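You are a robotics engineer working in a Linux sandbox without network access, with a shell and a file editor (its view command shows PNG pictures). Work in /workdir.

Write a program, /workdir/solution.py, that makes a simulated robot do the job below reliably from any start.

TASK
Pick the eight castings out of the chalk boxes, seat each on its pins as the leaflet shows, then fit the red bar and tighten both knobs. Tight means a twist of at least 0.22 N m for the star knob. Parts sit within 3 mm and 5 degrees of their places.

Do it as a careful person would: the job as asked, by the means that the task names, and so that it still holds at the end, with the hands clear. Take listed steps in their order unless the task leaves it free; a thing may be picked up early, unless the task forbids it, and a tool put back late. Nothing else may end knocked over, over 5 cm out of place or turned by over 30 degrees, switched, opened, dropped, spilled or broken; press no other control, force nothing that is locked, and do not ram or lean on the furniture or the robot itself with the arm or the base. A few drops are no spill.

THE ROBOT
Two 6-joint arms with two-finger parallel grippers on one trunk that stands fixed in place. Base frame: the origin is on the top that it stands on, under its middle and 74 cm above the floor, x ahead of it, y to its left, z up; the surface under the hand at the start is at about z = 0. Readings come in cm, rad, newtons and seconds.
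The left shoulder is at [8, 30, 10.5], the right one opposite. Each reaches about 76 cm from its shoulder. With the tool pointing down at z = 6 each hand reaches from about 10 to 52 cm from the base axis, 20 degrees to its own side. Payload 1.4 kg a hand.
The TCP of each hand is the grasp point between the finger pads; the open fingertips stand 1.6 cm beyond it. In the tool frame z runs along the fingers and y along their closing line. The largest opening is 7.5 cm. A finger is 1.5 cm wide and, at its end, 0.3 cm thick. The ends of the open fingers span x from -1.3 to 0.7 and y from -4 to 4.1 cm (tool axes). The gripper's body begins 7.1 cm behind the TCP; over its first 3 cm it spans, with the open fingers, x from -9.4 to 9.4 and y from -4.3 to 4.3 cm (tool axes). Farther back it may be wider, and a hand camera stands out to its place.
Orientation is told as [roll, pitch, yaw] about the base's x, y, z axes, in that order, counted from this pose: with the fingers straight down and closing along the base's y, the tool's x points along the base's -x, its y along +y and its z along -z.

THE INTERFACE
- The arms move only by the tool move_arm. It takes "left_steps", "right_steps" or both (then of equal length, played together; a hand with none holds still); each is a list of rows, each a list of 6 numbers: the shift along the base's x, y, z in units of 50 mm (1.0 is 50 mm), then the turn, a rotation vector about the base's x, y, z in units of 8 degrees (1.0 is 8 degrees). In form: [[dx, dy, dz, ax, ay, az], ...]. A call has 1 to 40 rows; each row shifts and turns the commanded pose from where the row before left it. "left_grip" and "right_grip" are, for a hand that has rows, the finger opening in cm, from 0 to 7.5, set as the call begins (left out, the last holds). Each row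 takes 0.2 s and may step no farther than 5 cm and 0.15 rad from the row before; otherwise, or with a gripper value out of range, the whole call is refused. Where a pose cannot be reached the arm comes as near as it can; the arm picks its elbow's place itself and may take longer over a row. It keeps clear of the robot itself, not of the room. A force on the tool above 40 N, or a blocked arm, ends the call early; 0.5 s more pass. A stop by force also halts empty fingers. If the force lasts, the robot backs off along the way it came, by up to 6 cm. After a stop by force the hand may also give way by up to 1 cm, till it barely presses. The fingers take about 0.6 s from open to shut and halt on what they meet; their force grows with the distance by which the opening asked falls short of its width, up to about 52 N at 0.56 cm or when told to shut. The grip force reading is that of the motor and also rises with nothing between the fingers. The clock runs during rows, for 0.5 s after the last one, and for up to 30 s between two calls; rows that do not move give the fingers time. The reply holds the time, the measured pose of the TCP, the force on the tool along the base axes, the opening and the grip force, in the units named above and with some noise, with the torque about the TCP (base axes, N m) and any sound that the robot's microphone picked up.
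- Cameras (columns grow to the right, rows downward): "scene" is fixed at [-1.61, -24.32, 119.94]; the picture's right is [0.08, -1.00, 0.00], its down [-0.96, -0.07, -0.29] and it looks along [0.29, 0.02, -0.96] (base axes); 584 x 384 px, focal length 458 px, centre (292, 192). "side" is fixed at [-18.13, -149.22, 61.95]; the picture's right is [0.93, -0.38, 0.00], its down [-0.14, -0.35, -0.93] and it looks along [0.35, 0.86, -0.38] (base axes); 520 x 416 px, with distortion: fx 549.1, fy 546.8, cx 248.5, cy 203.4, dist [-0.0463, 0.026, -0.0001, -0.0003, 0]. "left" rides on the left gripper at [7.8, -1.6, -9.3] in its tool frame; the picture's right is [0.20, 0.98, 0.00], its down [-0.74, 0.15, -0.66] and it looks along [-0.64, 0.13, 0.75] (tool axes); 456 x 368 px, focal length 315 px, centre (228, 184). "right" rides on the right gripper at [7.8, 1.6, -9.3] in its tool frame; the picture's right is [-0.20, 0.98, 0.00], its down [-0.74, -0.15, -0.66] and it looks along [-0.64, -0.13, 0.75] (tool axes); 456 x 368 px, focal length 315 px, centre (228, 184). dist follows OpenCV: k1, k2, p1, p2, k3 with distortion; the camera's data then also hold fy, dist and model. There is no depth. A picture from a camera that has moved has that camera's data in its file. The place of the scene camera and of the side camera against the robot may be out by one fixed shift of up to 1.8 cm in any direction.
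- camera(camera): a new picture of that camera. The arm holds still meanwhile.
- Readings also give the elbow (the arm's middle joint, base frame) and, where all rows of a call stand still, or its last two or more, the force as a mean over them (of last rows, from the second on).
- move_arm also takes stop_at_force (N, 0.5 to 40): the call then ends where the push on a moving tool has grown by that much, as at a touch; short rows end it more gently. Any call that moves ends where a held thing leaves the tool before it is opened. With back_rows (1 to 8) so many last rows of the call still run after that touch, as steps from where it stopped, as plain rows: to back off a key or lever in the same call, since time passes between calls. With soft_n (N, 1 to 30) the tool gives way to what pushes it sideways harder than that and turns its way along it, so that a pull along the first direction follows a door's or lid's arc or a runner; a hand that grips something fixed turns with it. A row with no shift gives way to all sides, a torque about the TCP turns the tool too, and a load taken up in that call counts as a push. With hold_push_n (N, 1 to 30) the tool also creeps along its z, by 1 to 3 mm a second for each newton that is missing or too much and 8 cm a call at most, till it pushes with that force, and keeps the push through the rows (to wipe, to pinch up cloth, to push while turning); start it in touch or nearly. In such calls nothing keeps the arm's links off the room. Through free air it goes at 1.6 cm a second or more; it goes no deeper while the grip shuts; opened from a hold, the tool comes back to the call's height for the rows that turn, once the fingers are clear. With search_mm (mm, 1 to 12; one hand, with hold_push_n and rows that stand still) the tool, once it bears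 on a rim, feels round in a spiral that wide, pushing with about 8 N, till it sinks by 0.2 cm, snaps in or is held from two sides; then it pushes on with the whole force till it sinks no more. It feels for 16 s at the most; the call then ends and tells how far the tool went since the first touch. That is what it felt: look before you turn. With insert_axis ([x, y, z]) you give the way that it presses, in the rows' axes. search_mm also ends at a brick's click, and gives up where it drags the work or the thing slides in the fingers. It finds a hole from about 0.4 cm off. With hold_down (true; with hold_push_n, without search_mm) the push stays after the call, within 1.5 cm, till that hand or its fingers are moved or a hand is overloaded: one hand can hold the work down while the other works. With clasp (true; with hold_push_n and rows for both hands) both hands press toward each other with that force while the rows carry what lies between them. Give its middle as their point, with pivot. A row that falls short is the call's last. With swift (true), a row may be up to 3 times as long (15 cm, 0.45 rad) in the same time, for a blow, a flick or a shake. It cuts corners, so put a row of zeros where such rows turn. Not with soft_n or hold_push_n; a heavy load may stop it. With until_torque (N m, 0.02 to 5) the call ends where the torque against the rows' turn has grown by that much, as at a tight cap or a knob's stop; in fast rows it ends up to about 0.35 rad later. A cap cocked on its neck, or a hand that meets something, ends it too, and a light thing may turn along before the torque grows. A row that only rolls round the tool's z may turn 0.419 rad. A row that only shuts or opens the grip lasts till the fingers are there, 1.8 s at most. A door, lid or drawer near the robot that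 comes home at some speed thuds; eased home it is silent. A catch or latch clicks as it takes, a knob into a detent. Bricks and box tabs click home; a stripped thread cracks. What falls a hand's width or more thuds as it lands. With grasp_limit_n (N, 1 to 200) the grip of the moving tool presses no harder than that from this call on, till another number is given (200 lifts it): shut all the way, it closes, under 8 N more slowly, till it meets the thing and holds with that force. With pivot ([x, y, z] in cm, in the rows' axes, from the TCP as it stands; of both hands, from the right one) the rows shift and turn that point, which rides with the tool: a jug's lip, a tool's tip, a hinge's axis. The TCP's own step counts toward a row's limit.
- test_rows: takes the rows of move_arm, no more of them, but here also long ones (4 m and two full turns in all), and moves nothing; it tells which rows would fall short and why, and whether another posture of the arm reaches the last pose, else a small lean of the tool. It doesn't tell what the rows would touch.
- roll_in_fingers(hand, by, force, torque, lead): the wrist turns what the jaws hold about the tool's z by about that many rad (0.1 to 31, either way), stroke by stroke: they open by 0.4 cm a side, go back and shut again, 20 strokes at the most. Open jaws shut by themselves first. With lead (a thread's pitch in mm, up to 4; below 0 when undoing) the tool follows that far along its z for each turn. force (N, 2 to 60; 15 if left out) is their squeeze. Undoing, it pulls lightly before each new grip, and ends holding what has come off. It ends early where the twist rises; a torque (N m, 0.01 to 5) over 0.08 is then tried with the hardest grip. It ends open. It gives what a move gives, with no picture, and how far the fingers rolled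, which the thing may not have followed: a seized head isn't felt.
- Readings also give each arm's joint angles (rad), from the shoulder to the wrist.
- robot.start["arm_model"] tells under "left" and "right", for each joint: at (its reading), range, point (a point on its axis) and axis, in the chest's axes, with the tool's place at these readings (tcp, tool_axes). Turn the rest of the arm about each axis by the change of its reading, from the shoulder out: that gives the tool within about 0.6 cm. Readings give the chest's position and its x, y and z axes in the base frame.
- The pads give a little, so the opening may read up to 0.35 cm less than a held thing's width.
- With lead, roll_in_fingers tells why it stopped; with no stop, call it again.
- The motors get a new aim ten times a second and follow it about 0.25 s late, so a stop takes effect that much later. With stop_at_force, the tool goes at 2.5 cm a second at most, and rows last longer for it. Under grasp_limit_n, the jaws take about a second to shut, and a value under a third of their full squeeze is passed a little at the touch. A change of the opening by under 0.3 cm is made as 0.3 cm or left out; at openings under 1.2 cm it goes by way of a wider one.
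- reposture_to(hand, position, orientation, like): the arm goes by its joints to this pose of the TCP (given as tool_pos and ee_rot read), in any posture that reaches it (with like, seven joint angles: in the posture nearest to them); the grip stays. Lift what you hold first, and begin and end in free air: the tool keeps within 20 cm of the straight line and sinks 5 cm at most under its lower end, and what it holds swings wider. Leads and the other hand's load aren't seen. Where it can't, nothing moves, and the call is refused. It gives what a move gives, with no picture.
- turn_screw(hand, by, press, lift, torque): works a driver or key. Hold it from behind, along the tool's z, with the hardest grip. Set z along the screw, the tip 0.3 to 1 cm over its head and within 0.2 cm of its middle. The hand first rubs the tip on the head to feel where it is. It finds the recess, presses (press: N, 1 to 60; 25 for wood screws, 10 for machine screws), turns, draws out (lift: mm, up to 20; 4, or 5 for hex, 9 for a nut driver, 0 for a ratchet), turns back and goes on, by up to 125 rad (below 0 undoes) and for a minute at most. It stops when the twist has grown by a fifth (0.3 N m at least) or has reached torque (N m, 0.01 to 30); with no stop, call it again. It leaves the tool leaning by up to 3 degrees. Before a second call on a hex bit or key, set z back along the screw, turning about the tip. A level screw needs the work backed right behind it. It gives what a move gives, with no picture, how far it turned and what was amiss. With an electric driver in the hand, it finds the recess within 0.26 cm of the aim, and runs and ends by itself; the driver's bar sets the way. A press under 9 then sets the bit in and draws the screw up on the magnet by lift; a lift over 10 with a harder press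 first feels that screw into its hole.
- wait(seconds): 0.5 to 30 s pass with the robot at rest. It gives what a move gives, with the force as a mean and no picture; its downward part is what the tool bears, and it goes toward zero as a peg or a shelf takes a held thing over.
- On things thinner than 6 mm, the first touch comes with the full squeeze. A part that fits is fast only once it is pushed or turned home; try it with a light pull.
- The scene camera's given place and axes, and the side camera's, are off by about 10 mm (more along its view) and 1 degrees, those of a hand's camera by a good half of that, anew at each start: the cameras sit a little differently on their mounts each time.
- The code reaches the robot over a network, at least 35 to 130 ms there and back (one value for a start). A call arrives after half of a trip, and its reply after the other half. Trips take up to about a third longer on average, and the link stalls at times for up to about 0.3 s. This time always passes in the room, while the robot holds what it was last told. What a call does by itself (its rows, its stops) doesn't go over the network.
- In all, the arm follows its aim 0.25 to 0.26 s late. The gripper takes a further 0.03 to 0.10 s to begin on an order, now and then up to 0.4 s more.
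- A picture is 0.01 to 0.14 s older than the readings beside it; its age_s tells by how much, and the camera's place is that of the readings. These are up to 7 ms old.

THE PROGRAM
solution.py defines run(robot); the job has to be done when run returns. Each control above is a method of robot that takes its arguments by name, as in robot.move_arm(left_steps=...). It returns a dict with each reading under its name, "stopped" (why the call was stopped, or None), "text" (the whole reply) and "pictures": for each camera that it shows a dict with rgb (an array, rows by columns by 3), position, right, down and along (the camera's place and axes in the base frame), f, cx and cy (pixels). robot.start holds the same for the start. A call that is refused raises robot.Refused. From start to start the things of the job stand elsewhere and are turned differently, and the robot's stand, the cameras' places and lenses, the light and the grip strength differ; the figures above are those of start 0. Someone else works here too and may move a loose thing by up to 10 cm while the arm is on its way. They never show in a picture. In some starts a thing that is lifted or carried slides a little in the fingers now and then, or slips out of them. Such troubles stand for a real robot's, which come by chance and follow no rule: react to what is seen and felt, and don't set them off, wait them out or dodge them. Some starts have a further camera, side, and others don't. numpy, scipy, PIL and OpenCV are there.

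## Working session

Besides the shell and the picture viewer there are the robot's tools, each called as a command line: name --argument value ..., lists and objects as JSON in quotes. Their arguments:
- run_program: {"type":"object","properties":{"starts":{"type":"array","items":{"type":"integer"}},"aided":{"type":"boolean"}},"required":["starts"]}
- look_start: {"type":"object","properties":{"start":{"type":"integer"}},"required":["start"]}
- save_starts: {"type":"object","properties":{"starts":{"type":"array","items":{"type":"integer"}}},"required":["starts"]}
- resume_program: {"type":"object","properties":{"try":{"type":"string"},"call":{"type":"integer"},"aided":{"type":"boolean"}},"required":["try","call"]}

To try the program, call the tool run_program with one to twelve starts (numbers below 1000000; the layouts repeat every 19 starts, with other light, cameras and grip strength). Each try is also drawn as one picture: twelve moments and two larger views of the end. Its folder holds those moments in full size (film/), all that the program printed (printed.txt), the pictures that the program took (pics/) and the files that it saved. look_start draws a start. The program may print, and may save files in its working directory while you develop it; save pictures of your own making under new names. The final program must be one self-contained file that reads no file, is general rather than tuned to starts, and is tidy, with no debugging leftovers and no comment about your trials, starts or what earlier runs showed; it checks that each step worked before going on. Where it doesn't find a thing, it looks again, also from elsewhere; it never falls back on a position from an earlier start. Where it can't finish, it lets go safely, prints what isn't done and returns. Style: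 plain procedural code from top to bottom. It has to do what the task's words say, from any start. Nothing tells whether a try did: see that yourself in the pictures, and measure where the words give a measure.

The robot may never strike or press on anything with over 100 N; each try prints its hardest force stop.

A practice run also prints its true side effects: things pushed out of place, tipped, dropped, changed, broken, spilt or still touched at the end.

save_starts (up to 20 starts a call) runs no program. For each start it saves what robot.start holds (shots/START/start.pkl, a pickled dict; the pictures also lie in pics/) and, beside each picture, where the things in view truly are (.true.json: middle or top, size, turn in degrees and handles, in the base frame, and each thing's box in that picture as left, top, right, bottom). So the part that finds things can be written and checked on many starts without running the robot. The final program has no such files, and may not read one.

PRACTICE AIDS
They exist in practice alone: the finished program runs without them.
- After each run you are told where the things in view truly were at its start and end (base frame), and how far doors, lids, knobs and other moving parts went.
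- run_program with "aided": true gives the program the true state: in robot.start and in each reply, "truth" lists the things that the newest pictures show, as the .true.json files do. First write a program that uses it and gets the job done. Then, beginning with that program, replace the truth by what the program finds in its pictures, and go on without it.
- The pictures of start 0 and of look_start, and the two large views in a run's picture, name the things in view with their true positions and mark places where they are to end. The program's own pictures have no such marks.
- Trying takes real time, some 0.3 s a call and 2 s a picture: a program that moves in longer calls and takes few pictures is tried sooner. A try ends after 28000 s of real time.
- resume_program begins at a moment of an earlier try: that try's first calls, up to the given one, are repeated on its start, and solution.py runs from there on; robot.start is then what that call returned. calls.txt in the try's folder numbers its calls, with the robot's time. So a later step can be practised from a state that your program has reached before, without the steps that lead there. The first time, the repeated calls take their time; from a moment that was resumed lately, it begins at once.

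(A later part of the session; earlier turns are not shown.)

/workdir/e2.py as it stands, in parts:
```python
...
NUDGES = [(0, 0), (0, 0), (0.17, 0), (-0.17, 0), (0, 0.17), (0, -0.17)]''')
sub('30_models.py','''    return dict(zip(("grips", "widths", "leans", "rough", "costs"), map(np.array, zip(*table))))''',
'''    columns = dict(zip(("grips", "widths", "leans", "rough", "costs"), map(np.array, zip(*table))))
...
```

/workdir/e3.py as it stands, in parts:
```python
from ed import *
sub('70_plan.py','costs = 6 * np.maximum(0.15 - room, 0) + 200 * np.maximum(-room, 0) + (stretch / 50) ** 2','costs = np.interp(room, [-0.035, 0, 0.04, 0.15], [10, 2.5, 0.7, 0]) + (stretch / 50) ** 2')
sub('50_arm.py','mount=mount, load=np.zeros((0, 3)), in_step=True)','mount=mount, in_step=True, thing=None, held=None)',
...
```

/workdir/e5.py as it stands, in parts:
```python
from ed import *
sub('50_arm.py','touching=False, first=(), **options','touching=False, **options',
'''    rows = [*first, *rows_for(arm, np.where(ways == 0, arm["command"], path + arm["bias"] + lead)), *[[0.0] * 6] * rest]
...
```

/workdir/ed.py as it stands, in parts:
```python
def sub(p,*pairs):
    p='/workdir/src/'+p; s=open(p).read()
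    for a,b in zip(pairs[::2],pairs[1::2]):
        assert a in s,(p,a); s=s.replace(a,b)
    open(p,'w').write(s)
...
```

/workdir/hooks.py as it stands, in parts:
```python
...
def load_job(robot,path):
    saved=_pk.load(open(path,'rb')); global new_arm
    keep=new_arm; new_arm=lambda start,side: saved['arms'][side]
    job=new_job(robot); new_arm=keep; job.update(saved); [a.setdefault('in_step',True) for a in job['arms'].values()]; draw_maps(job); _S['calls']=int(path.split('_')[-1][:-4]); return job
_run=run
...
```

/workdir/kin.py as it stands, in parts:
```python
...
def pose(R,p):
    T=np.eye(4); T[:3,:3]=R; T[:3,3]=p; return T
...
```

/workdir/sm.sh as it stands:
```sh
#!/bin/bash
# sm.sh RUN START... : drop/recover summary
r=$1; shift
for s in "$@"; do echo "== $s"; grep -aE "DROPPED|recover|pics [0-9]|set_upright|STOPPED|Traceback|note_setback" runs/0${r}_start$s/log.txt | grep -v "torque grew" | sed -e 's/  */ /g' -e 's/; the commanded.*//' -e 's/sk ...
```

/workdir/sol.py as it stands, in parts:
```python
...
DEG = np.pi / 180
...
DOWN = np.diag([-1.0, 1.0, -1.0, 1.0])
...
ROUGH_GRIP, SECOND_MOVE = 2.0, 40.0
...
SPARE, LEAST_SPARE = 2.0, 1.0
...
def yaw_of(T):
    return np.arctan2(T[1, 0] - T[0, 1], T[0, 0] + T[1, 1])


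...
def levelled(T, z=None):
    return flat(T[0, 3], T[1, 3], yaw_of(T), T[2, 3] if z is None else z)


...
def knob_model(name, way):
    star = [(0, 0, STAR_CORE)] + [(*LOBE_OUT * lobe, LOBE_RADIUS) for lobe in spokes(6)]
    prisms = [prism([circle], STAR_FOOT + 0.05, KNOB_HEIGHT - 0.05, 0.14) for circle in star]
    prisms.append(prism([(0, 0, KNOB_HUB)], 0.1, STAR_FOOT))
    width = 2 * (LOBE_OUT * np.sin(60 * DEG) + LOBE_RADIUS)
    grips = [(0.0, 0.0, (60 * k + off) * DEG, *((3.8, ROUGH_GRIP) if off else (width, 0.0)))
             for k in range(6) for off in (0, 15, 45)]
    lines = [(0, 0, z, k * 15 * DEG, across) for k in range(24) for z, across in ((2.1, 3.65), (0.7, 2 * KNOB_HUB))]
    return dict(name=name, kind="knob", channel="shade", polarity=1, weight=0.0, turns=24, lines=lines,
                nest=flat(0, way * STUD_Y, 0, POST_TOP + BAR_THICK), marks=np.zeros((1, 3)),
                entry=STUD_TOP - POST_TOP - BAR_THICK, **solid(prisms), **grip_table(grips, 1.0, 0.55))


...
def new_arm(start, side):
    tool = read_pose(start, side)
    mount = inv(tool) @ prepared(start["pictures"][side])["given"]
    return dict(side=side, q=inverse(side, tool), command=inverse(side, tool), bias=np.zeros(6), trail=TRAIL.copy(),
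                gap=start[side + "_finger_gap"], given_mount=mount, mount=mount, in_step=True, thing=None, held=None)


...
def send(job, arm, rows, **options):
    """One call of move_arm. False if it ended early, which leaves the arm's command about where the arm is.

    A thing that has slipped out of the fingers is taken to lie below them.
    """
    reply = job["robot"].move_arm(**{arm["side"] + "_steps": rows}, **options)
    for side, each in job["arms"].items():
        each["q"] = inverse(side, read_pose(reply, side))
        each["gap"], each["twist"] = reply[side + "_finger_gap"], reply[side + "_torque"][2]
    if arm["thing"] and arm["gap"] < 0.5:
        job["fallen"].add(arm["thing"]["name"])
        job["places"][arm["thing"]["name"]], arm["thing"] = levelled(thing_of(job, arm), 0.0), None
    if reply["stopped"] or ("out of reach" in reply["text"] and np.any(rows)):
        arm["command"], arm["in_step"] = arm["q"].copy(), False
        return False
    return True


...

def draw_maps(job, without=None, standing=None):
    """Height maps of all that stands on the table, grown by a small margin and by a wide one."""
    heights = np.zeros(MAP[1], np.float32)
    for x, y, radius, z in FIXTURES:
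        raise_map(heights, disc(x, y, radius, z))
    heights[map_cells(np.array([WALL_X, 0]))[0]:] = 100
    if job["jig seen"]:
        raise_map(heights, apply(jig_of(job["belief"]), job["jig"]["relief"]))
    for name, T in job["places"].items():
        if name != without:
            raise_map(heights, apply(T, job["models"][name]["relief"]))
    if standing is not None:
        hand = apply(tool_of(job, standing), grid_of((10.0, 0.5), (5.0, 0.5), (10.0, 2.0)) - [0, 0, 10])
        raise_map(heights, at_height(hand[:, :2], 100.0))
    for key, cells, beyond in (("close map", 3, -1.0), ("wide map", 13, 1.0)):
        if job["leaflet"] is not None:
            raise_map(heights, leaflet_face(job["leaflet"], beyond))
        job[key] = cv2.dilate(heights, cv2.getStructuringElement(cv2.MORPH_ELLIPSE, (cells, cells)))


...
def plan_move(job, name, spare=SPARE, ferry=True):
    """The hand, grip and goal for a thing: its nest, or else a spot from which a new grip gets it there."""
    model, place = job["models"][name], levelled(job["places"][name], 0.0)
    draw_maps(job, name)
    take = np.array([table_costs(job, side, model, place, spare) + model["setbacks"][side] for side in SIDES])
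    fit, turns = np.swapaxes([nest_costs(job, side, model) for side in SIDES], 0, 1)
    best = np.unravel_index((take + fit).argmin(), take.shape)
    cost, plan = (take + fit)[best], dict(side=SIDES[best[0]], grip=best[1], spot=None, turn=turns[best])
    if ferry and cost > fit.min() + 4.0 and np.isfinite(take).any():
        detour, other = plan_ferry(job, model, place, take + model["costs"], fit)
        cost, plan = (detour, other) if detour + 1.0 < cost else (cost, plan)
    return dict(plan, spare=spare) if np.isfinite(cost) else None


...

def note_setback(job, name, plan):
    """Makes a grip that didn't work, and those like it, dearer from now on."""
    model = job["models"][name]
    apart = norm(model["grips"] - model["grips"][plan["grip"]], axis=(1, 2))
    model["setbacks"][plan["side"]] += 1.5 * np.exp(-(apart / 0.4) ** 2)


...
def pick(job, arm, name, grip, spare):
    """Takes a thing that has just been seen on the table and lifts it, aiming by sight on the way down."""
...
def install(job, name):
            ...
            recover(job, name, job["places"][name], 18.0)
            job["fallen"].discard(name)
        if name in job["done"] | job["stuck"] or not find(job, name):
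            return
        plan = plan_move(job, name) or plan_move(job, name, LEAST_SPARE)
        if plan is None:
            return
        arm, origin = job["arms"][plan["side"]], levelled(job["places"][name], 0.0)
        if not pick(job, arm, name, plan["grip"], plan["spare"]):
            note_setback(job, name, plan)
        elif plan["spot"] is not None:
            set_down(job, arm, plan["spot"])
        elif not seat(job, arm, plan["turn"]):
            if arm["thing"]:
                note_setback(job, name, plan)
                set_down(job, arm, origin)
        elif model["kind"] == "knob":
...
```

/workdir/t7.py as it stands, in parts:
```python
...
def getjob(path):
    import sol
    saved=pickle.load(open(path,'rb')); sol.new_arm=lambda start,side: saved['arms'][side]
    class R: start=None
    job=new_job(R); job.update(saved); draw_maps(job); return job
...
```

View /workdir/v/a.png

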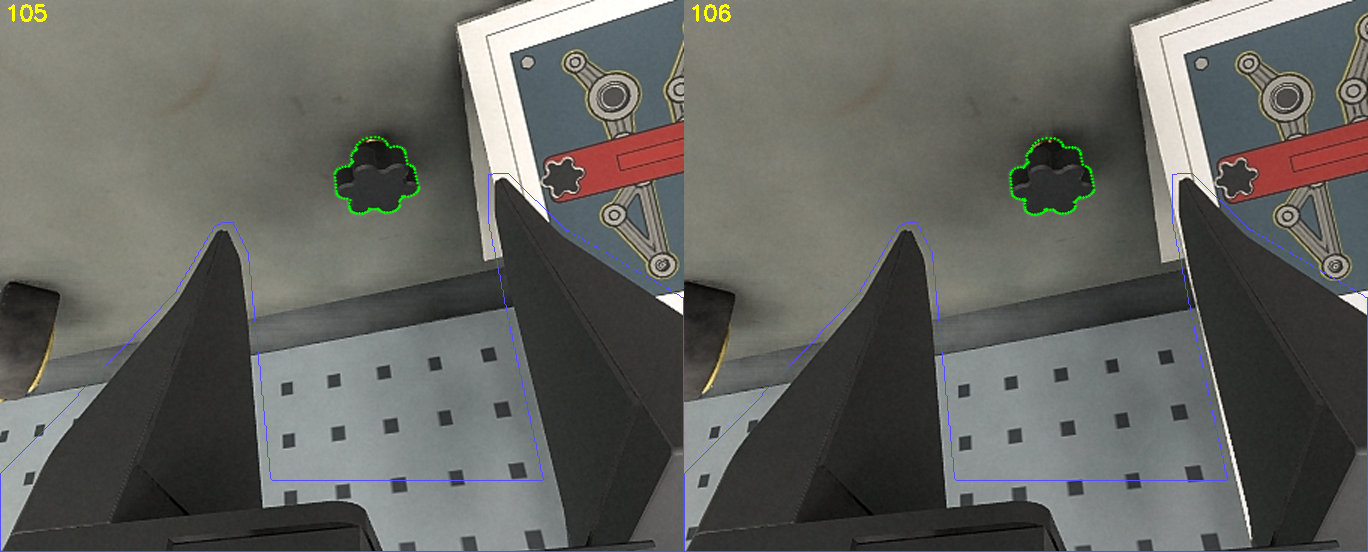

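View /workdir/v/b.png

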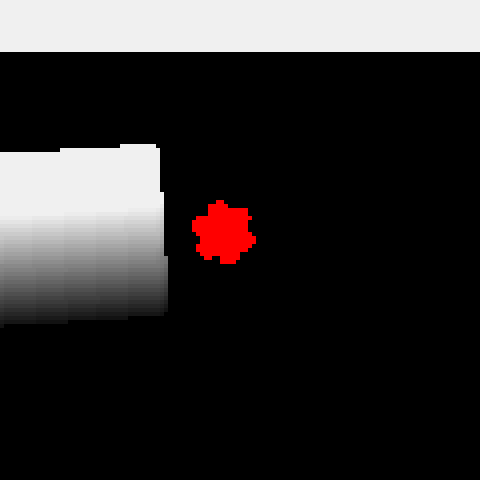

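```bash
cd /workdir && python - <<'EOF'
from ed import *
sub('50_arm.py','def draw_maps(job, without=None, standing=None):\n    """Height maps of all that stands on the table, grown by a small margin and by a wide one."""',
 'def draw_maps(job, without=None, standing=None, trim=1.0):\n    """Height maps of all that stands on the table, grown by a small margin and by a wide one.\n\n    In the first, the leaflet\'s stand is taken to be shorter by trim at each end than it looks.\n    """',
 '("close map", 3, -1.0)','("close map", 3, -trim)',
 '''    if reply["stopped"] or ("out of reach" in reply["text"] and np.any(rows)):
        arm["command"], arm["in_step"] = arm["q"].copy(), False
        return False
    return True
''','''    barred = "out of reach" in reply["text"] and np.any(rows)
    arm["barred"] += barred
    for each in job["arms"].values():
        if reply["stopped"] or (barred and each is arm):
            each["command"], each["in_step"] = each["q"].copy(), False
    return not (reply["stopped"] or barred)
''',
'''"""One call of move_arm. False if it ended early, which leaves the arm's command about where the arm is.

    A thing''','''"""One call of move_arm. False if it ended early, which leaves the command about where the arm is.

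    A stop does that to both arms. A thing''',
'''                gap=start[side + "_finger_gap"], given_mount=mount, mount=mount, in_step=True, thing=None, held=None)''',
'''                gap=start[side + "_finger_gap"], given_mount=mount, mount=mount, in_step=True, barred=0,
                thing=None, held=None)''')
sub('70_plan.py','''    draw_maps(job, name)
    take =''','''    draw_maps(job, name, trim=1.0 if spare == SPARE else 2.2)
    take =''',
'''def note_setback(job, name, plan):
    """Makes a grip that didn't work, and those like it, dearer from now on."""''','''def note_setback(job, name, plan):
    """Makes a grip that didn't work, and those like it, dearer from now on; more so if the arm refused the pose."""''',
'''    model["setbacks"][plan["side"]] += 1.5 * np.exp(-(apart / 0.4) ** 2)''','''    cost, spread = (4.0, 0.6) if job["arms"][plan["side"]]["barred"] else (1.5, 0.4)
    model["setbacks"][plan["side"]] += cost * np.exp(-(apart / spread) ** 2)''')
sub('90_run.py','''        if not pick(job, arm, name, plan["grip"], plan["spare"]):''','''        arm["barred"] = False
        if not pick(job, arm, name, plan["grip"], plan["spare"]):''')
sub('50_arm.py','arm["barred"] += barred','arm["barred"] = arm["barred"] or barred','barred=0','barred=False')
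sub('30_models.py','''    grips = [(0.0, 0.0, (60 * k + off) * DEG, *((3.8, ROUGH_GRIP) if off else (width, 0.0)))
             for k in range(6) for off in (0, 15, 45)]''','''    grips = [(0.0, 0.0, (60 * k + off) * DEG, across, cost) for k in range(6) for off, across, cost in
             ((0, width, 0.0), (15, 3.8, ROUGH_GRIP), (30, 3.8, 3 * ROUGH_GRIP), (45, 3.8, ROUGH_GRIP))]''')
EOF
sed -i "s/\[a.setdefault('in_step',True) for a in job\['arms'\].values()\]/[(a.setdefault('in_step',True),a.setdefault('barred',False)) for a in job['arms'].values()]/" hooks.py
./build.sh x4.py; cat > t_243b.py <<'EOF'
from t7 import *
import sol
sol.note_bare_table=lambda *a:None; sol.scene_picture=lambda job:None
for path,n in (('runs/018_start243/d/job_451.pkl','right knob'),('runs/018_start236/d/job_199.pkl','wishbone')):
    job=getjob(path); m=job['models'][n]; print(job['places'][n][:2,3],yaw_of(job['places'][n])/DEG)
    for spare in (SPARE,LEAST_SPARE):
        p=plan_move(job,n,spare)
        if p: g=p['grip']; T=levelled(job['places'][n],0.)@m['grips'][g]; print(spare,p['side'],g,m['leans'][g]/DEG,m['widths'][g],m['costs'][g],yaw_of(T@DOWN)/DEG,None if p['spot'] is None else p['spot'][:2,3])
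        else: print(spare,None)
EOF
python t_243b.py; python lint.py; python t_plan.py 1 5 8 12 15
```

```text
[ 63.29 -32.12] 12.920938899918891
2.0 None
1.0 right 29 44.0 3.8 9.590755544261283 42.92093889991889 [ 31. -30.]
[ 61.55 -47.7 ] 32.0
2.0 right 47 32.0 2.3 4.680990822659714 16.999999999999996 [ 40. -45.]
1.0 right 47 32.0 2.3 4.680990822659714 16.999999999999996 [ 40. -45.]
unused local stops in prism
unused local ring in casting_model
unused local width in knob_model
unused local tool in finger_mask
unused local gap in finger_mask
unused local way in finger_mask
unused local z in finger_mask
unused local spread in search_jig
unused local view in spot_castings
unused local visible in spot_castings
unused local loose in spot_castings
unused local spot in spot_castings
unused local cells in spot_castings
unused local step in spot_castings
unused local gap in hand_points
unused local target in view_poses
unused local leans in view_poses
unused local distances in view_poses
unused local shifts in match_near
unused local kind in loose_names
unused local left in survey
unused local model in climb
unused local polished in locate
unused local job in views_round
unused local far in views_round
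unused local toward in views_round
unused local width in steer
unused local job in check_hold
unused local shifts in check_hold
unused globals ['run']
long lines [] lines 2184
1 5 R8/0.2 R0/0.0 L8/0.0>R8/0.0 R8/0.0 R16/0.0 R16/3.0>R0/0.0 L16/0.2>R-8/0.2 R-8/0.4 R8/0.0 L8/0.0>R0/0.0 R32/0.0>R0/0.0
5 4 L0/0.2 L8/0.0 L8/0.0 L8/0.0 L8/0.0>L-16/0.0 R32/0.0>L-16/0.0 L8/0.2>L0/0.2 R8/0.0 L8/0.0 L-16/2.0>L0/0.0 R0/0.0
8 3 R8/0.2 L24/0.0 L8/0.0>R8/0.0 R8/0.0>R8/0.0 L24/0.0 R24/4.0>R8/0.0 L8/0.2>R8/0.2 R0/0.0 R-8/0.0 L0/0.0 R0/0.0
12 3 R8/0.2>L8/0.2 L8/0.4 L8/0.0 L8/0.0 L8/0.0>L8/0.0 L-16/0.0 L0/0.2 R-8/0.0 L8/0.0 L32/0.0>L0/0.0 L0/0.0
15 4 R16/0.2 L16/0.0 L24/0.0 R-8/0.0>R8/0.0 L8/0.0 R8/0.0 L8/0.2>L8/0.2 R-8/0.0>R8/0.0 R16/0.0 L0/0.0 R44/2.0>R0/0.0
```

```bash
cd /workdir; cat x4.py | head -40
```

```text
def experiment(robot):
    global seat
    start=int(_os.getcwd().split('start')[-1])
    if not 100<=start<200: return _run(robot)
    rng=np.random.default_rng(start); real=seat; seen=set()
    def dropping(job,arm,turned):
        m=arm['thing']; name=m['name']
        if name in seen or rng.random()>.42: seen.add(name); return real(job,arm,turned)
        seen.add(name); on_jig=rng.random()<.5; spots=free_spots(job,m); goal=None
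        for k in range(3000):
            if on_jig: T=jig_of(job['belief'])@m['nest']@flat(rng.normal()*3,rng.normal()*3,turned+rng.normal()*.4); tilt=rng.uniform(0,25)*(name!='red bar'); h=rng.uniform(5.5,8)
            elif len(spots): T=spots[rng.integers(len(spots))]; tilt=rng.uniform(65,110 if k<1500 else 90)*(name!='red bar') if k<2500 else 0; h=rng.uniform(2,4)
            else: break
            a=np.pi/2*(rng.random()<.3)+np.pi*rng.integers(2)+rng.normal()*.2
            T=T@turn(np.cos(a)*tilt*DEG,np.sin(a)*tilt*DEG); T=shift(z=h-apply(T,m['hull'])[:,2].min())@T
            G=(T@inv(arm['held']))[None]
            if (on_jig or abs(T[1,3]-job['belief'][1])<45) and leeway(job,arm['side'],G)[0]>.03 and clearance(job['wide map'],G,hand_points(OPEN))[0]>1.5 and G[0,2,2]<-.05: goal=G[0]; break
        if goal is None: return real(job,arm,turned)
        travel(job,arm,shift(z=2)@goal); slide(job,arm,goal)
        if not arm['thing']: return False
        at=thing_of(job,arm); arm['thing']=None; set_fingers(job,arm,OPEN); slide(job,arm,shift(z=1)@backed(goal,4.2),.8)
        job['places'][name]=levelled(at,0.); job['fallen'].add(name); _p('DROPPED',name,'jig' if on_jig else 'table',_fmt(at))
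        return False
    seat=dropping
    _run(robot)
```

run_program --starts '[255,262,258,249,252,248,250,251,259,260,263,264]' --aided true

```text
start 255: the program ran to its end; ended at 1234 s after 542 calls; force stops 0; side effects: none; picture: runs/019_start255/film.png
truly, at the start (base frame, cm): left-hand steering arm middle [42.6, -52.4, 1.0], turned -41.0 degrees; right-hand hub carrier middle [54.2, 23.4, 1.0], turned -24.0 degrees; drop link middle [41.9, 26.9, 1.0], turned 6.0 degrees; right-hand caliper bracket middle [14.1, -42.1, 1.0], turned 91.0 degrees; left-hand caliper bracket middle [13.9, 0.5, 1.0], turned -40.0 degrees; wishbone middle [60.4, -48.9, 1.0], turned -59.0 degrees; right-hand steering arm middle [24.2, 28.9, 1.0], turned -146.0 degrees; left-hand hub carrier middle [28.4, -49.0, 1.0], turned 50.0 degrees; keeper bar middle [49.8, -6.3, 1.2], turned 95.0 degrees; star knob middle [22.6, 10.3, 1.4], turned 77.0 degrees; star knob middle [41.6, -36.3, 1.4], turned 104.0 degrees; calculator middle [66.5, 41.0, 1.0], turned -102.0 degrees
truly, at the end (base frame, cm): left-hand steering arm middle [37.7, -4.2, 2.8], turned -90.0 degrees; right-hand hub carrier middle [37.6, -11.4, 2.8], turned -90.0 degrees; drop link middle [37.7, -18.6, 2.8], turned -90.0 degrees; right-hand caliper bracket middle [37.7, -25.8, 2.8], turned -90.0 degrees; left-hand caliper bracket middle [26.3, -4.2, 2.8], turned 90.0 degrees; wishbone middle [26.7, -11.4, 2.8], turned 90.0 degrees; right-hand steering arm middle [26.4, -18.6, 2.8], turned 90.0 degrees; left-hand hub carrier middle [26.4, -25.8, 2.8], turned 90.0 degrees; keeper bar middle [32.0, -14.9, 5.0], turned -90.0 degrees; star knob middle [32.0, 0.8, 6.0], turned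 104.0 degrees; star knob middle [32.0, -30.8, 6.0], turned 151.0 degrees
Done: castings seated, bar fitted, both knobs tight.

start 262: the program ran to its end; ended at 1486 s after 663 calls; force stops 0; side effects: none; picture: runs/019_start262/film.png
truly, at the start (base frame, cm): left-hand steering arm middle [41.1, -33.1, 1.0], turned 175.0 degrees; right-hand hub carrier middle [13.6, 14.5, 1.0], turned 129.0 degrees; drop link middle [56.2, 28.3, 1.0], turned -74.0 degrees; right-hand caliper bracket middle [21.4, -31.4, 1.0], turned 100.0 degrees; left-hand caliper bracket middle [40.8, 23.7, 1.0], turned 48.0 degrees; wishbone middle [25.0, -47.3, 1.0], turned 99.0 degrees; right-hand steering arm middle [27.7, 26.1, 1.0], turned -37.0 degrees; left-hand hub carrier middle [53.4, -47.8, 1.0], turned -72.0 degrees; keeper bar middle [50.2, -8.3, 1.2], turned 88.0 degrees; star knob middle [41.3, 14.3, 1.4], turned 39.0 degrees; star knob middle [62.5, -33.8, 1.4], turned 11.0 degrees; calculator middle [66.5, 51.0, 1.0], turned -102.0 degrees; pin jig leaflet middle [65.6, -8.0, 13.3], turned -88.0 degrees
truly, at the end (base frame, cm): left-hand steering arm middle [37.6, 5.8, 2.8], turned -90.0 degrees; right-hand hub carrier middle [37.6, -1.4, 2.8], turned -90.0 degrees; drop link middle [37.7, -8.6, 2.8], turned -90.0 degrees; right-hand caliper bracket middle [37.7, -15.8, 2.8], turned -90.0 degrees; left-hand caliper bracket middle [26.3, 5.8, 2.8], turned 90.0 degrees; wishbone middle [26.7, -1.4, 2.8], turned 90.0 degrees; right-hand steering arm middle [26.4, -8.6, 2.8], turned 90.0 degrees; left-hand hub carrier middle [26.4, -15.8, 2.8], turned 90.0 degrees; keeper bar middle [32.0, -4.9, 5.0], turned 90.0 degrees; star knob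 middle [32.0, 10.8, 6.0], turned 10.0 degrees; star knob middle [32.0, -20.8, 6.0], turned -76.0 degrees
Done: castings seated, bar fitted, both knobs tight.

start 258: the program ran to its end; ended at 1538 s after 684 calls; force stops 0; side effects: none; picture: runs/019_start258/film.png
truly, at the start (base frame, cm): left-hand steering arm middle [42.6, -30.1, 1.0], turned -19.0 degrees; right-hand hub carrier middle [23.5, 45.2, 1.0], turned -14.0 degrees; drop link middle [15.0, 59.6, 1.0], turned 142.0 degrees; right-hand caliper bracket middle [8.6, -13.8, 1.0], turned 58.0 degrees; left-hand caliper bracket middle [48.9, 47.8, 1.0], turned -40.0 degrees; wishbone middle [28.5, -14.2, 1.0], turned -159.0 degrees; right-hand steering arm middle [2.5, 49.2, 1.0], turned 121.0 degrees; left-hand hub carrier middle [24.4, -35.7, 1.0], turned -52.0 degrees; keeper bar middle [45.2, 15.9, 1.2], turned -97.0 degrees; star knob middle [35.3, 51.6, 1.4], turned 114.0 degrees; star knob middle [53.9, -16.4, 1.4], turned -138.0 degrees; pin jig leaflet middle [61.4, 17.1, 13.3], turned -90.0 degrees; tape measure middle [63.5, -41.0, 3.3], turned -60.0 degrees
truly, at the end (base frame, cm): left-hand steering arm middle [32.7, 25.8, 2.8], turned -91.0 degrees; right-hand hub carrier middle [32.6, 18.6, 2.8], turned -90.0 degrees; drop link middle [32.7, 11.4, 2.8], turned -90.0 degrees; right-hand caliper bracket middle [32.7, 4.2, 2.8], turned -90.0 degrees; left-hand caliper bracket middle [21.3, 25.8, 2.8], turned 90.0 degrees; wishbone middle [21.7, 18.6, 2.8], turned 90.0 degrees; right-hand steering arm middle [21.4, 11.4, 2.8], turned 90.0 degrees; left-hand hub carrier middle [21.4, 4.2, 2.8], turned 90.0 degrees; keeper bar middle [27.0, 14.9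, 5.0], turned -90.0 degrees; star knob middle [27.0, 30.8, 6.0], turned 86.0 degrees; star knob middle [27.0, -0.8, 6.0], turned 73.0 degrees
Done: castings seated, bar fitted, both knobs tight.

start 249: the program ran to its end; ended at 1227 s after 537 calls; force stops 0; side effects: none; picture: runs/019_start249/film.png
truly, at the start (base frame, cm): left-hand steering arm middle [44.0, -63.0, 1.0], turned 89.0 degrees; right-hand hub carrier middle [4.7, -12.2, 1.0], turned 85.0 degrees; drop link middle [49.4, 16.4, 1.0], turned -91.0 degrees; right-hand caliper bracket middle [8.4, -62.0, 1.0], turned 105.0 degrees; left-hand caliper bracket middle [31.8, 4.1, 1.0], turned 34.0 degrees; wishbone middle [31.2, -62.6, 1.0], turned -173.0 degrees; right-hand steering arm middle [16.3, 11.1, 1.0], turned 66.0 degrees; left-hand hub carrier middle [29.9, -49.2, 1.0], turned -12.0 degrees; keeper bar middle [48.7, -32.6, 1.2], turned -90.0 degrees; star knob middle [60.9, 2.9, 1.4], turned 85.0 degrees; star knob middle [52.9, -56.5, 1.4], turned 111.0 degrees; calculator middle [66.5, 31.0, 1.0], turned -102.0 degrees
truly, at the end (base frame, cm): left-hand steering arm middle [37.7, -14.2, 2.8], turned -90.0 degrees; right-hand hub carrier middle [37.6, -21.4, 2.8], turned -90.0 degrees; drop link middle [37.7, -28.6, 2.8], turned -90.0 degrees; right-hand caliper bracket middle [37.7, -35.8, 2.8], turned -90.0 degrees; left-hand caliper bracket middle [26.3, -14.2, 2.8], turned 90.0 degrees; wishbone middle [26.6, -21.4, 2.8], turned 90.0 degrees; right-hand steering arm middle [26.3, -28.6, 2.8], turned 89.0 degrees; left-hand hub carrier middle [26.4, -35.7, 2.8], turned 90.0 degrees; keeper bar middle [32.0, -25.0, 5.0], turned -90.0 degrees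; star knob middle [32.0, -9.2, 6.0], turned 60.0 degrees; star knob middle [32.0, -40.8, 6.0], turned 61.0 degrees
Done: castings seated, bar fitted, both knobs tight.

start 252: the program ran to its end; ended at 1210 s after 526 calls; force stops 0; side effects: none; picture: runs/019_start252/film.png
truly, at the start (base frame, cm): left-hand steering arm middle [23.6, -12.0, 1.0], turned -86.0 degrees; right-hand hub carrier middle [32.5, 43.0, 1.0], turned -84.0 degrees; drop link middle [21.6, 66.5, 1.0], turned 27.0 degrees; right-hand caliper bracket middle [24.6, -3.5, 1.0], turned -85.0 degrees; left-hand caliper bracket middle [38.8, 51.1, 1.0], turned 94.0 degrees; wishbone middle [59.5, -7.3, 1.0], turned 107.0 degrees; right-hand steering arm middle [21.3, 53.5, 1.0], turned 28.0 degrees; left-hand hub carrier middle [22.3, -31.5, 1.0], turned 134.0 degrees; keeper bar middle [42.4, 12.4, 1.2], turned -90.0 degrees; star knob middle [12.5, 40.2, 1.4], turned -178.0 degrees; star knob middle [38.0, -19.4, 1.4], turned -25.0 degrees; tape measure middle [63.5, -36.0, 3.3], turned -60.0 degrees
truly, at the end (base frame, cm): left-hand steering arm middle [32.6, 30.8, 2.8], turned -90.0 degrees; right-hand hub carrier middle [32.6, 23.6, 2.8], turned -90.0 degrees; drop link middle [32.7, 16.4, 2.8], turned -90.0 degrees; right-hand caliper bracket middle [32.7, 9.2, 2.8], turned -90.0 degrees; left-hand caliper bracket middle [21.3, 30.8, 2.8], turned 90.0 degrees; wishbone middle [21.6, 23.6, 2.8], turned 90.0 degrees; right-hand steering arm middle [21.4, 16.4, 2.8], turned 90.0 degrees; left-hand hub carrier middle [21.4, 9.2, 2.8], turned 90.0 degrees; keeper bar middle [27.0, 19.9, 5.0], turned -90.0 degrees; star knob middle [27.0, 35.8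, 6.0], turned 165.0 degrees; star knob middle [27.0, 4.2, 6.0], turned 30.0 degrees
Done: castings seated, bar fitted, both knobs tight.

start 248: the program ran to its end; ended at 1218 s after 524 calls; force stops 0; side effects: none; picture: runs/019_start248/film.png
truly, at the start (base frame, cm): left-hand steering arm middle [26.4, -60.5, 1.0], turned 120.0 degrees; right-hand hub carrier middle [13.1, -13.8, 1.0], turned -16.0 degrees; drop link middle [47.5, 15.2, 1.0], turned 165.0 degrees; right-hand caliper bracket middle [17.0, -47.1, 1.0], turned 106.0 degrees; left-hand caliper bracket middle [45.1, -1.8, 1.0], turned 72.0 degrees; wishbone middle [54.3, -50.2, 1.0], turned -71.0 degrees; right-hand steering arm middle [9.0, 10.3, 1.0], turned 0.0 degrees; left-hand hub carrier middle [7.7, -63.1, 1.0], turned -151.0 degrees; keeper bar middle [47.9, -26.5, 1.2], turned -93.0 degrees; star knob middle [37.8, 7.0, 1.4], turned 147.0 degrees; star knob middle [46.4, -68.8, 1.4], turned 44.0 degrees; pin jig leaflet middle [65.0, -19.0, 13.3], turned -91.0 degrees; calculator middle [66.5, 31.0, 1.0], turned -102.0 degrees
truly, at the end (base frame, cm): left-hand steering arm middle [37.7, -14.2, 2.8], turned -90.0 degrees; right-hand hub carrier middle [37.6, -21.4, 2.8], turned -90.0 degrees; drop link middle [37.7, -28.6, 2.8], turned -90.0 degrees; right-hand caliper bracket middle [37.7, -35.8, 2.8], turned -90.0 degrees; left-hand caliper bracket middle [26.3, -14.2, 2.8], turned 90.0 degrees; wishbone middle [26.6, -21.4, 2.8], turned 90.0 degrees; right-hand steering arm middle [26.4, -28.6, 2.8], turned 90.0 degrees; left-hand hub carrier middle [26.4, -35.8, 2.8], turned 91.0 degrees; keeper bar middle [32.0, -25.1, 5.0], turned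 -90.0 degrees; star knob middle [32.0, -9.2, 6.0], turned 60.0 degrees; star knob middle [32.0, -40.8, 6.0], turned -62.0 degrees
Done: castings seated, bar fitted, both knobs tight.

start 250: the program ran to its end; ended at 1426 s after 634 calls; force stops 0; side effects: none; picture: runs/019_start250/film.png
truly, at the start (base frame, cm): left-hand steering arm middle [57.3, -21.1, 1.0], turned -175.0 degrees; right-hand hub carrier middle [9.7, 11.4, 1.0], turned -149.0 degrees; drop link middle [47.5, 49.7, 1.0], turned 154.0 degrees; right-hand caliper bracket middle [17.5, -13.2, 1.0], turned -105.0 degrees; left-hand caliper bracket middle [32.6, 39.1, 1.0], turned -64.0 degrees; wishbone middle [46.8, -28.8, 1.0], turned 161.0 degrees; right-hand steering arm middle [22.9, 60.3, 1.0], turned 21.0 degrees; left-hand hub carrier middle [35.5, -15.5, 1.0], turned 138.0 degrees; keeper bar middle [48.9, 16.1, 1.2], turned -85.0 degrees; star knob middle [37.4, 54.6, 1.4], turned 3.0 degrees; star knob middle [47.1, -7.4, 1.4], turned 49.0 degrees; pin jig leaflet middle [64.6, 12.6, 13.3], turned -92.0 degrees; tape measure middle [68.5, -46.0, 3.3], turned -60.0 degrees
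truly, at the end (base frame, cm): left-hand steering arm middle [37.7, 20.8, 2.8], turned -90.0 degrees; right-hand hub carrier middle [37.6, 13.6, 2.8], turned -90.0 degrees; drop link middle [37.7, 6.4, 2.8], turned -90.0 degrees; right-hand caliper bracket middle [37.7, -0.8, 2.8], turned -90.0 degrees; left-hand caliper bracket middle [26.3, 20.8, 2.8], turned 90.0 degrees; wishbone middle [26.6, 13.6, 2.8], turned 90.0 degrees; right-hand steering arm middle [26.4, 6.4, 2.8], turned 90.0 degrees; left-hand hub carrier middle [26.5, -0.8, 2.8], turned 90.0 degrees; keeper bar middle [32.0, 9.9, 5.0], turned -90.0 degrees; star knob middle [32.0, 25.8, 6.0], turned 13.0 degrees; star knob middle [32.0, -5.8, 6.0], turned 75.0 degrees
Done: castings seated, bar fitted, both knobs tight.

start 251: the program ran to its end; ended at 1301 s after 536 calls; force stops 0; side effects: none; picture: runs/019_start251/film.png
truly, at the start (base frame, cm): left-hand steering arm middle [27.4, -43.0, 1.0], turned 166.0 degrees; right-hand hub carrier middle [14.3, 14.9, 1.0], turned 26.0 degrees; drop link middle [32.4, 48.3, 1.0], turned 177.0 degrees; right-hand caliper bracket middle [37.7, -28.9, 1.0], turned 68.0 degrees; left-hand caliper bracket middle [37.6, 18.7, 1.0], turned -46.0 degrees; wishbone middle [38.0, -38.6, 1.0], turned 96.0 degrees; right-hand steering arm middle [21.5, 42.4, 1.0], turned 131.0 degrees; left-hand hub carrier middle [14.6, -47.1, 1.0], turned -141.0 degrees; keeper bar middle [49.4, -3.3, 1.2], turned -91.0 degrees; star knob middle [40.1, 38.6, 1.4], turned 107.0 degrees; star knob middle [52.4, -30.3, 1.4], turned -66.0 degrees; calculator middle [66.5, 51.0, 1.0], turned -102.0 degrees; pin jig leaflet middle [64.7, -0.4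, 13.3], turned -91.0 degrees
truly, at the end (base frame, cm): left-hand steering arm middle [37.7, 5.8, 2.8], turned -90.0 degrees; right-hand hub carrier middle [37.6, -1.4, 2.8], turned -90.0 degrees; drop link middle [37.7, -8.6, 2.8], turned -90.0 degrees; right-hand caliper bracket middle [37.7, -15.8, 2.8], turned -90.0 degrees; left-hand caliper bracket middle [26.3, 5.8, 2.8], turned 90.0 degrees; wishbone middle [26.7, -1.4, 2.8], turned 90.0 degrees; right-hand steering arm middle [26.4, -8.6, 2.8], turned 91.0 degrees; left-hand hub carrier middle [26.4, -15.8, 2.8], turned 90.0 degrees; keeper bar middle [32.0, -4.9, 5.0], turned -90.0 degrees; star knob middle [32.0, 10.8, 6.0], turned 53.0 degrees; star knob middle [32.0, -20.8, 6.0], turned 166.0 degrees
Done: castings seated, bar fitted, both knobs tight.

start 259: the program ran to its end; ended at 1172 s after 521 calls; force stops 0; side effects: none; picture: runs/019_start259/film.png
truly, at the start (base frame, cm): left-hand steering arm middle [49.6, -16.2, 1.0], turned -56.0 degrees; right-hand hub carrier middle [17.0, 43.7, 1.0], turned -55.0 degrees; drop link middle [23.9, 62.8, 1.0], turned -92.0 degrees; right-hand caliper bracket middle [12.6, 9.0, 1.0], turned 172.0 degrees; left-hand caliper bracket middle [40.8, 54.3, 1.0], turned -38.0 degrees; wishbone middle [50.0, -1.5, 1.0], turned 175.0 degrees; right-hand steering arm middle [6.1, 59.7, 1.0], turned -163.0 degrees; left-hand hub carrier middle [16.3, -19.7, 1.0], turned -141.0 degrees; keeper bar middle [49.4, 24.0, 1.2], turned -99.0 degrees; star knob middle [55.4, 55.4, 1.4], turned 172.0 degrees; star knob middle [25.1, -3.6, 1.4], turned 104.0 degrees; tape measure middle [68.5, -31.0, 3.3], turned -60.0 degrees
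truly, at the end (base frame, cm): left-hand steering arm middle [37.7, 35.8, 2.8], turned -90.0 degrees; right-hand hub carrier middle [37.6, 28.6, 2.8], turned -90.0 degrees; drop link middle [37.7, 21.4, 2.8], turned -90.0 degrees; right-hand caliper bracket middle [37.7, 14.2, 2.8], turned -90.0 degrees; left-hand caliper bracket middle [26.3, 35.8, 2.8], turned 90.0 degrees; wishbone middle [26.6, 28.6, 2.8], turned 90.0 degrees; right-hand steering arm middle [26.3, 21.4, 2.8], turned 90.0 degrees; left-hand hub carrier middle [26.4, 14.2, 2.8], turned 90.0 degrees; keeper bar middle [32.0, 25.0, 5.0], turned 90.0 degrees; star knob middle [32.0, 40.8, 6.0], turned 119.0 degrees; star knob middle [32.0, 9.2, 6.0], turned 179.0 degrees
Done: castings seated, bar fitted, both knobs tight.

start 260: the program ran to its end; ended at 1308 s after 567 calls; force stops 0; side effects: none; picture: runs/019_start260/film.png
truly, at the start (base frame, cm): left-hand steering arm middle [46.0, -26.4, 1.0], turned 28.0 degrees; right-hand hub carrier middle [18.9, 40.3, 1.0], turned 177.0 degrees; drop link middle [31.4, 65.1, 1.0], turned 108.0 degrees; right-hand caliper bracket middle [35.3, -8.7, 1.0], turned 2.0 degrees; left-hand caliper bracket middle [47.8, 40.9, 1.0], turned 49.0 degrees; wishbone middle [15.2, -15.8, 1.0], turned -138.0 degrees; right-hand steering arm middle [10.8, 53.9, 1.0], turned 62.0 degrees; left-hand hub carrier middle [27.2, -33.7, 1.0], turned -24.0 degrees; keeper bar middle [48.3, 14.8, 1.2], turned -91.0 degrees; star knob middle [29.1, 39.9, 1.4], turned -80.0 degrees; star knob middle [27.9, -23.5, 1.4], turned 90.0 degrees; pin jig leaflet middle [63.8, 11.5, 13.3], turned -85.0 degrees; tape measure middle [68.5,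 -41.0, 3.3], turned -60.0 degrees
truly, at the end (base frame, cm): left-hand steering arm middle [37.7, 25.8, 2.8], turned -90.0 degrees; right-hand hub carrier middle [37.6, 18.5, 2.8], turned -91.0 degrees; drop link middle [37.7, 11.4, 2.8], turned -90.0 degrees; right-hand caliper bracket middle [37.7, 4.2, 2.8], turned -90.0 degrees; left-hand caliper bracket middle [26.3, 25.8, 2.8], turned 90.0 degrees; wishbone middle [26.6, 18.6, 2.8], turned 90.0 degrees; right-hand steering arm middle [26.3, 11.4, 2.8], turned 90.0 degrees; left-hand hub carrier middle [26.4, 4.2, 2.8], turned 90.0 degrees; keeper bar middle [31.9, 15.0, 5.0], turned 90.0 degrees; star knob middle [32.0, 30.8, 6.0], turned -31.0 degrees; star knob middle [32.0, -0.8, 6.0], turned 134.0 degrees
Done: castings seated, bar fitted, both knobs tight.

start 263: the program ran to its end; ended at 1254 s after 555 calls; force stops 0; side effects: none; picture: runs/019_start263/film.png
truly, at the start (base frame, cm): left-hand steering arm middle [37.1, -23.8, 1.0], turned -163.0 degrees; right-hand hub carrier middle [15.4, 48.1, 1.0], turned 25.0 degrees; drop link middle [1.1, 47.8, 1.0], turned 96.0 degrees; right-hand caliper bracket middle [13.2, -0.2, 1.0], turned -92.0 degrees; left-hand caliper bracket middle [31.9, 59.2, 1.0], turned -49.0 degrees; wishbone middle [22.0, -28.9, 1.0], turned 56.0 degrees; right-hand steering arm middle [16.8, 70.6, 1.0], turned 109.0 degrees; left-hand hub carrier middle [22.6, -14.9, 1.0], turned -71.0 degrees; keeper bar middle [45.7, 26.4, 1.2], turned -92.0 degrees; star knob middle [35.3, 40.8, 1.4], turned -147.0 degrees; star knob middle [42.3, -11.2, 1.4], turned 101.0 degrees; pin jig leaflet middle [61.2, 19.4, 13.3], turned -93.0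 degrees; tape measure middle [63.5, -36.0, 3.3], turned -60.0 degrees
truly, at the end (base frame, cm): left-hand steering arm middle [32.7, 30.8, 2.8], turned -90.0 degrees; right-hand hub carrier middle [32.6, 23.7, 2.8], turned -90.0 degrees; drop link middle [32.7, 16.4, 2.8], turned -90.0 degrees; right-hand caliper bracket middle [32.7, 9.2, 2.8], turned -90.0 degrees; left-hand caliper bracket middle [21.3, 30.8, 2.8], turned 90.0 degrees; wishbone middle [21.6, 23.6, 2.8], turned 90.0 degrees; right-hand steering arm middle [21.4, 16.4, 2.8], turned 90.0 degrees; left-hand hub carrier middle [21.4, 9.2, 2.8], turned 90.0 degrees; keeper bar middle [27.0, 19.9, 5.0], turned -90.0 degrees; star knob middle [27.0, 35.8, 6.0], turned -76.0 degrees; star knob middle [27.0, 4.2, 6.0], turned 150.0 degrees
Done: castings seated, bar fitted, both knobs tight.

start 264: the program ran to its end; ended at 1177 s after 517 calls; force stops 0; side effects: none; picture: runs/019_start264/film.png
truly, at the start (base frame, cm): left-hand steering arm middle [40.6, -13.8, 1.0], turned -111.0 degrees; right-hand hub carrier middle [25.0, 57.9, 1.0], turned -168.0 degrees; drop link middle [-0.8, 51.1, 1.0], turned 26.0 degrees; right-hand caliper bracket middle [14.4, 5.5, 1.0], turned -159.0 degrees; left-hand caliper bracket middle [51.4, 57.7, 1.0], turned -74.0 degrees; wishbone middle [36.5, 3.5, 1.0], turned -64.0 degrees; right-hand steering arm middle [29.7, 78.2, 1.0], turned -55.0 degrees; left-hand hub carrier middle [20.3, -9.7, 1.0], turned -49.0 degrees; keeper bar middle [43.5, 29.6, 1.2], turned -90.0 degrees; star knob middle [39.9, 58.1, 1.4], turned 138.0 degrees; star knob middle [51.8, 2.5, 1.4], turned 167.0 degrees; pin jig leaflet middle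 [60.9, 29.6, 13.3], turned -93.0 degrees; tape measure middle [63.5, -26.0, 3.3], turned -60.0 degrees
truly, at the end (base frame, cm): left-hand steering arm middle [32.7, 40.8, 2.8], turned -90.0 degrees; right-hand hub carrier middle [32.6, 33.6, 2.8], turned -90.0 degrees; drop link middle [32.7, 26.4, 2.8], turned -90.0 degrees; right-hand caliper bracket middle [32.7, 19.2, 2.8], turned -89.0 degrees; left-hand caliper bracket middle [21.3, 40.8, 2.8], turned 90.0 degrees; wishbone middle [21.7, 33.6, 2.8], turned 90.0 degrees; right-hand steering arm middle [21.3, 26.4, 2.8], turned 90.0 degrees; left-hand hub carrier middle [21.4, 19.2, 2.8], turned 90.0 degrees; keeper bar middle [27.0, 30.1, 5.0], turned -90.0 degrees; star knob middle [27.0, 45.8, 6.0], turned 150.0 degrees; star knob middle [27.0, 14.2, 6.0], turned 30.0 degrees
Done: castings seated, bar fitted, both knobs tight.
```

```bash
cd /workdir; ./sm.sh 19 255 262 258 249 252 248 250 251 259 260 263 264 | head -70; for s in 255 262 258 249 252 248 250 251 259 260 263 264; do grep -aE "TEXT" runs/019_start$s/log.txt | grep -av "torque grew\|held thing left" | sed "s/  */ /g; s/^/$s/" | cut -c1-170 | head -8; done
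```

```text
== 255
== 262
 37 128.7 STOPPED stopped in row 10 (right hand): the held thing left the tool
 39 131.8 recover far steering arm <43.63 -14.22 0.00 yaw -49.7 tilt 0.0> 18.00
 50 147.8 pics 15 found True [ 42.77 -27.72 1.07] 178 TRUE [42.1, -28.3, 1.0] y71 t180
 59 177.9 pics 19 found True [ 42.93 -27.68 0.88] 179 TRUE [42.1, -28.3, 1.0] y71 t180
 60 177.9 set_upright far steering arm {side=right grip=<-4.54 -0.69 -0.17 yaw 165.0 tilt 30.0> sk0.0,0.0 width=2.20 cost=27.79 stand=<36.95 -38.23 3.38 yaw -135.0 tilt 7
 82 236.6 pics 25 found True [ 37.29 -38.99 1.84] 83 TRUE [36.3, -39.4, 2.0] y-175 t90
 83 236.6 set_upright far steering arm {side=right grip=<-0.97 -0.00 1.00 yaw 30.0 tilt 90.0> sk0.0,0.0 width=2.00 cost=4.88 stand=<39.61 -41.43 2.18 yaw -15.0 tilt 46.0>
 104 289.7 pics 31 found True [ 39.38 -40.39 1.05] 4 TRUE [38.3, -40.9, 1.0] y-100 t0
 232 518.6 STOPPED stopped in row 6 (left hand): the held thing left the tool
 234 521.7 recover near caliper bracket <36.69 20.58 0.00 yaw 148.3 tilt 0.0> 18.00
 245 538.1 pics 69 found True [39.76 23. 0.87] 3 TRUE [40.6, 22.1, 1.0] y52 t0
 255 561.0 STOPPED stopped in row 7 (left hand): the held thing left the tool
 255 561.0 note_setback near caliper bracket {side=left grip=14 spot=None turn=0.00 spare=2.00}
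 257 564.2 recover near caliper bracket <39.58 23.11 0.00 yaw 143.5 tilt 0.0> 18.00
 268 580.1 pics 76 found True [39.44 22.75 0.77] 0 TRUE [40.4, 21.8, 1.0] y53 t0
 303 643.9 STOPPED stopped in row 6 (right hand): the held thing left the tool
 303 643.9 note_setback wishbone {side=right grip=14 spot=None turn=0.00 spare=2.00}
 305 647.0 recover wishbone <24.55 -47.27 0.00 yaw -169.4 tilt 0.0> 18.00
 316 665.0 pics 89 found True [ 26.22 -46.81 1.06] 2 TRUE [24.9, -47.2, 1.0] y98 t0
== 258
 39 135.9 STOPPED stopped in row 8 (right hand): the held thing left the tool
 41 139.2 recover far steering arm <19.18 -12.23 0.00 yaw -74.9 tilt 0.0> 18.00
 52 158.1 pics 15 found True [ 19.52 -12.62 0.86] 1 TRUE [19.0, -12.9, 1.0] y-174 t0
 60 188.2 note_setback far steering arm {side=left grip=4 spot=None turn=0.00 spare=2.00}
 180 410.7 note_setback far caliper bracket {side=left grip=14 spot=<19.00 42.00 0.00 yaw 135.0 tilt 0.0> turn=0.00 spare=2.00}
 195 435.6 note_setback far caliper bracket {side=right grip=4 spot=None turn=0.00 spare=2.00}
 211 460.3 note_setback far caliper bracket {side=right grip=14 spot=<19.00 -9.00 0.00 yaw -135.0 tilt 0.0> turn=0.00 spare=2.00}
 436 874.9 recover left knob <14.80 85.80 0.00 yaw 0.0 tilt 0.0> 0.00
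 444 888.2 pics 123 found False [25.18 96.84 2.84] 81 TRUE [35.3, 51.6, 1.4] y114 t0 [53.9, -16.4, 1.4] y-138 t0
 557 1193.3 recover right knob <14.80 85.80 0.00 yaw 0.0 tilt 0.0> 0.00
 565 1206.9 pics 138 found False [25.27 96.7 2.96] 84 TRUE [27.0, 30.8, 6.0] y86 t0 [53.9, -16.4, 1.4] y-138 t0
== 249
 74 198.9 note_setback far hub carrier {side=left grip=112 spot=<16.00 -3.00 0.00 yaw 75.0 tilt 0.0> turn=0.00 spare=2.00}
 81 219.0 note_setback far hub carrier {side=right grip=34 spot=<19.00 -48.00 0.00 yaw 45.0 tilt 0.0> turn=0.00 spare=2.00}
== 252
 73 187.0 note_setback drop link {side=left grip=4 spot=None turn=0.00 spare=2.00}
 131 281.6 STOPPED stopped in row 13 (left hand): the held thing left the tool
 133 285.1 recover near caliper bracket <25.82 49.13 0.00 yaw 154.0 tilt 0.0> 18.00
 144 301.1 pics 41 found True [30.04 48.4 0.97] 0 TRUE [29.8, 48.4, 1.0] y79 t0
== 248
 302 603.7 note_setback left knob {side=left grip=204 spot=<19.00 3.00 0.00 yaw -15.0 tilt 0.0> turn=0.00 spare=2.00}
== 250
 41 142.3 note_setback far steering arm {side=right grip=12 spot=<25.00 -18.00 0.00 yaw -135.0 tilt 0.0> turn=0.00 spare=2.00}
 98 242.9 STOPPED stopped in row 8 (left hand): the held thing left the tool
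 98 242.9 note_setback far hub carrier {side=left grip=3 spot=None turn=0.00 spare=2.00}
 100 246.0 recover far hub carrier <9.16 11.98 0.00 yaw -58.9 tilt 0.0> 18.00
 111 265.6 pics 30 found True [ 9.89 11.64 0.99] 0 TRUE [10.3, 11.2, 1.0] y-143 t0
 268 551.3 STOPPED stopped in row 7 (right hand): the held thing left the tool
 271 554.5 recover wishbone <25.54 13.88 0.00 yaw 179.3 tilt 0.0> 18.00
 285 583.8 pics 77 found True [26.21 14.01 2.62] 1 TRUE [26.6, 13.6, 2.8] y90 t0
 492 1046.5 recover right knob <18.20 -59.60 0.00 yaw 0.0 tilt 0.0> 0.00
 500 1060.7 pics 121 found False [ 7.86 -76.23 1.85] 72 TRUE [32.0, 25.8, 6.0] y13 t0 [47.1, -7.4, 1.4] y49 t0
 507 1091.0 recover right knob <-9.40 -1.80 0.00 yaw 0.0 tilt 0.0> 0.00
 515 1098.6 pics 128 found False [-6.53 10.73 1.51] 47 TRUE [32.0, 25.8, 6.0] y13 t0 [47.1, -7.4, 1.4] y49 t0
== 251
 31 122.4 note_setback far steering arm {side=right grip=5 spot=None turn=0.00 spare=2.00}
== 259
== 260
 159 359.1 STOPPED stopped in row 11 (right hand): the held thing left the tool
 161 362.2 recover far caliper bracket <35.49 -7.19 0.00 yaw 55.3 tilt 0.0> 18.00
 172 379.9 pics 46 found True [ 35.32 -11.12 0.97] 0 TRUE [35.2, -9.4, 1.0] y-90 t0
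 296 613.8 STOPPED stopped in row 8 (right hand): the held thing left the tool
 296 613.8 note_setback near hub carrier {side=right grip=54 spot=None turn=0.00 spare=2.00}
 298 617.0 recover near hub carrier <25.89 -33.90 0.00 yaw 62.3 tilt 0.0> 18.00
 309 632.1 pics 82 found True [ 25.16 -32.95 0.53] 0 TRUE [26.2, -31.8, 1.0] y-59 t0
== 263
== 264
 30 122.9 note_setback far steering arm {side=left grip=27 spot=None turn=0.00 spare=2.00}
258 180 410.7 TEXT left hand out of reach, approached as far as the arm can: row 31 (row 31: the arm would meet the robot's body; short by 1.2 cm and 0.017 rad)
258 189 429.9 TEXT right hand out of reach, approached as far as the arm can: row 4 (row 4: the arm would meet the robot's body; short by 0.5 cm and 0.0 rad)
258 190 430.7 TEXT right hand out of reach, approached as far as the arm can: row 1 (row 1: the arm would meet the robot's body; short by 0.5 cm and 0.017 rad)
258 193 432.8 TEXT right hand out of reach, approached as far as the arm can: row 3 (row 3: the arm would meet the robot's body; short by 0.7 cm and 0.0 rad)
258 194 433.6 TEXT right hand out of reach, approached as far as the arm can: row 1 (row 1: the arm would meet the robot's body; short by 0.5 cm and 0.017 rad)
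258 209 457.5 TEXT right hand out of reach, approached as far as the arm can: row 3 (row 3: the arm would meet the robot's body; short by 0.7 cm and 0.0 rad)
258 210 458.3 TEXT right hand out of reach, approached as far as the arm can: row 1 (row 1: the arm would meet the robot's body; short by 0.6 cm and 0.017 rad)
258 225 489.1 TEXT right hand out of reach, approached as far as the arm can: row 4 (row 4: the arm would meet the robot's body; short by 0.4 cm and 0.0 rad)
249 74 198.9 TEXT left hand out of reach, approached as far as the arm can: row 26 (row 26: the arm would meet the robot's body; short by 0.8 cm and 0.017 rad)
249 81 219.0 TEXT right hand out of reach, approached as far as the arm can: row 19 (row 19: the arm would meet the robot's body; short by 0.3 cm and 0.07 rad)
```

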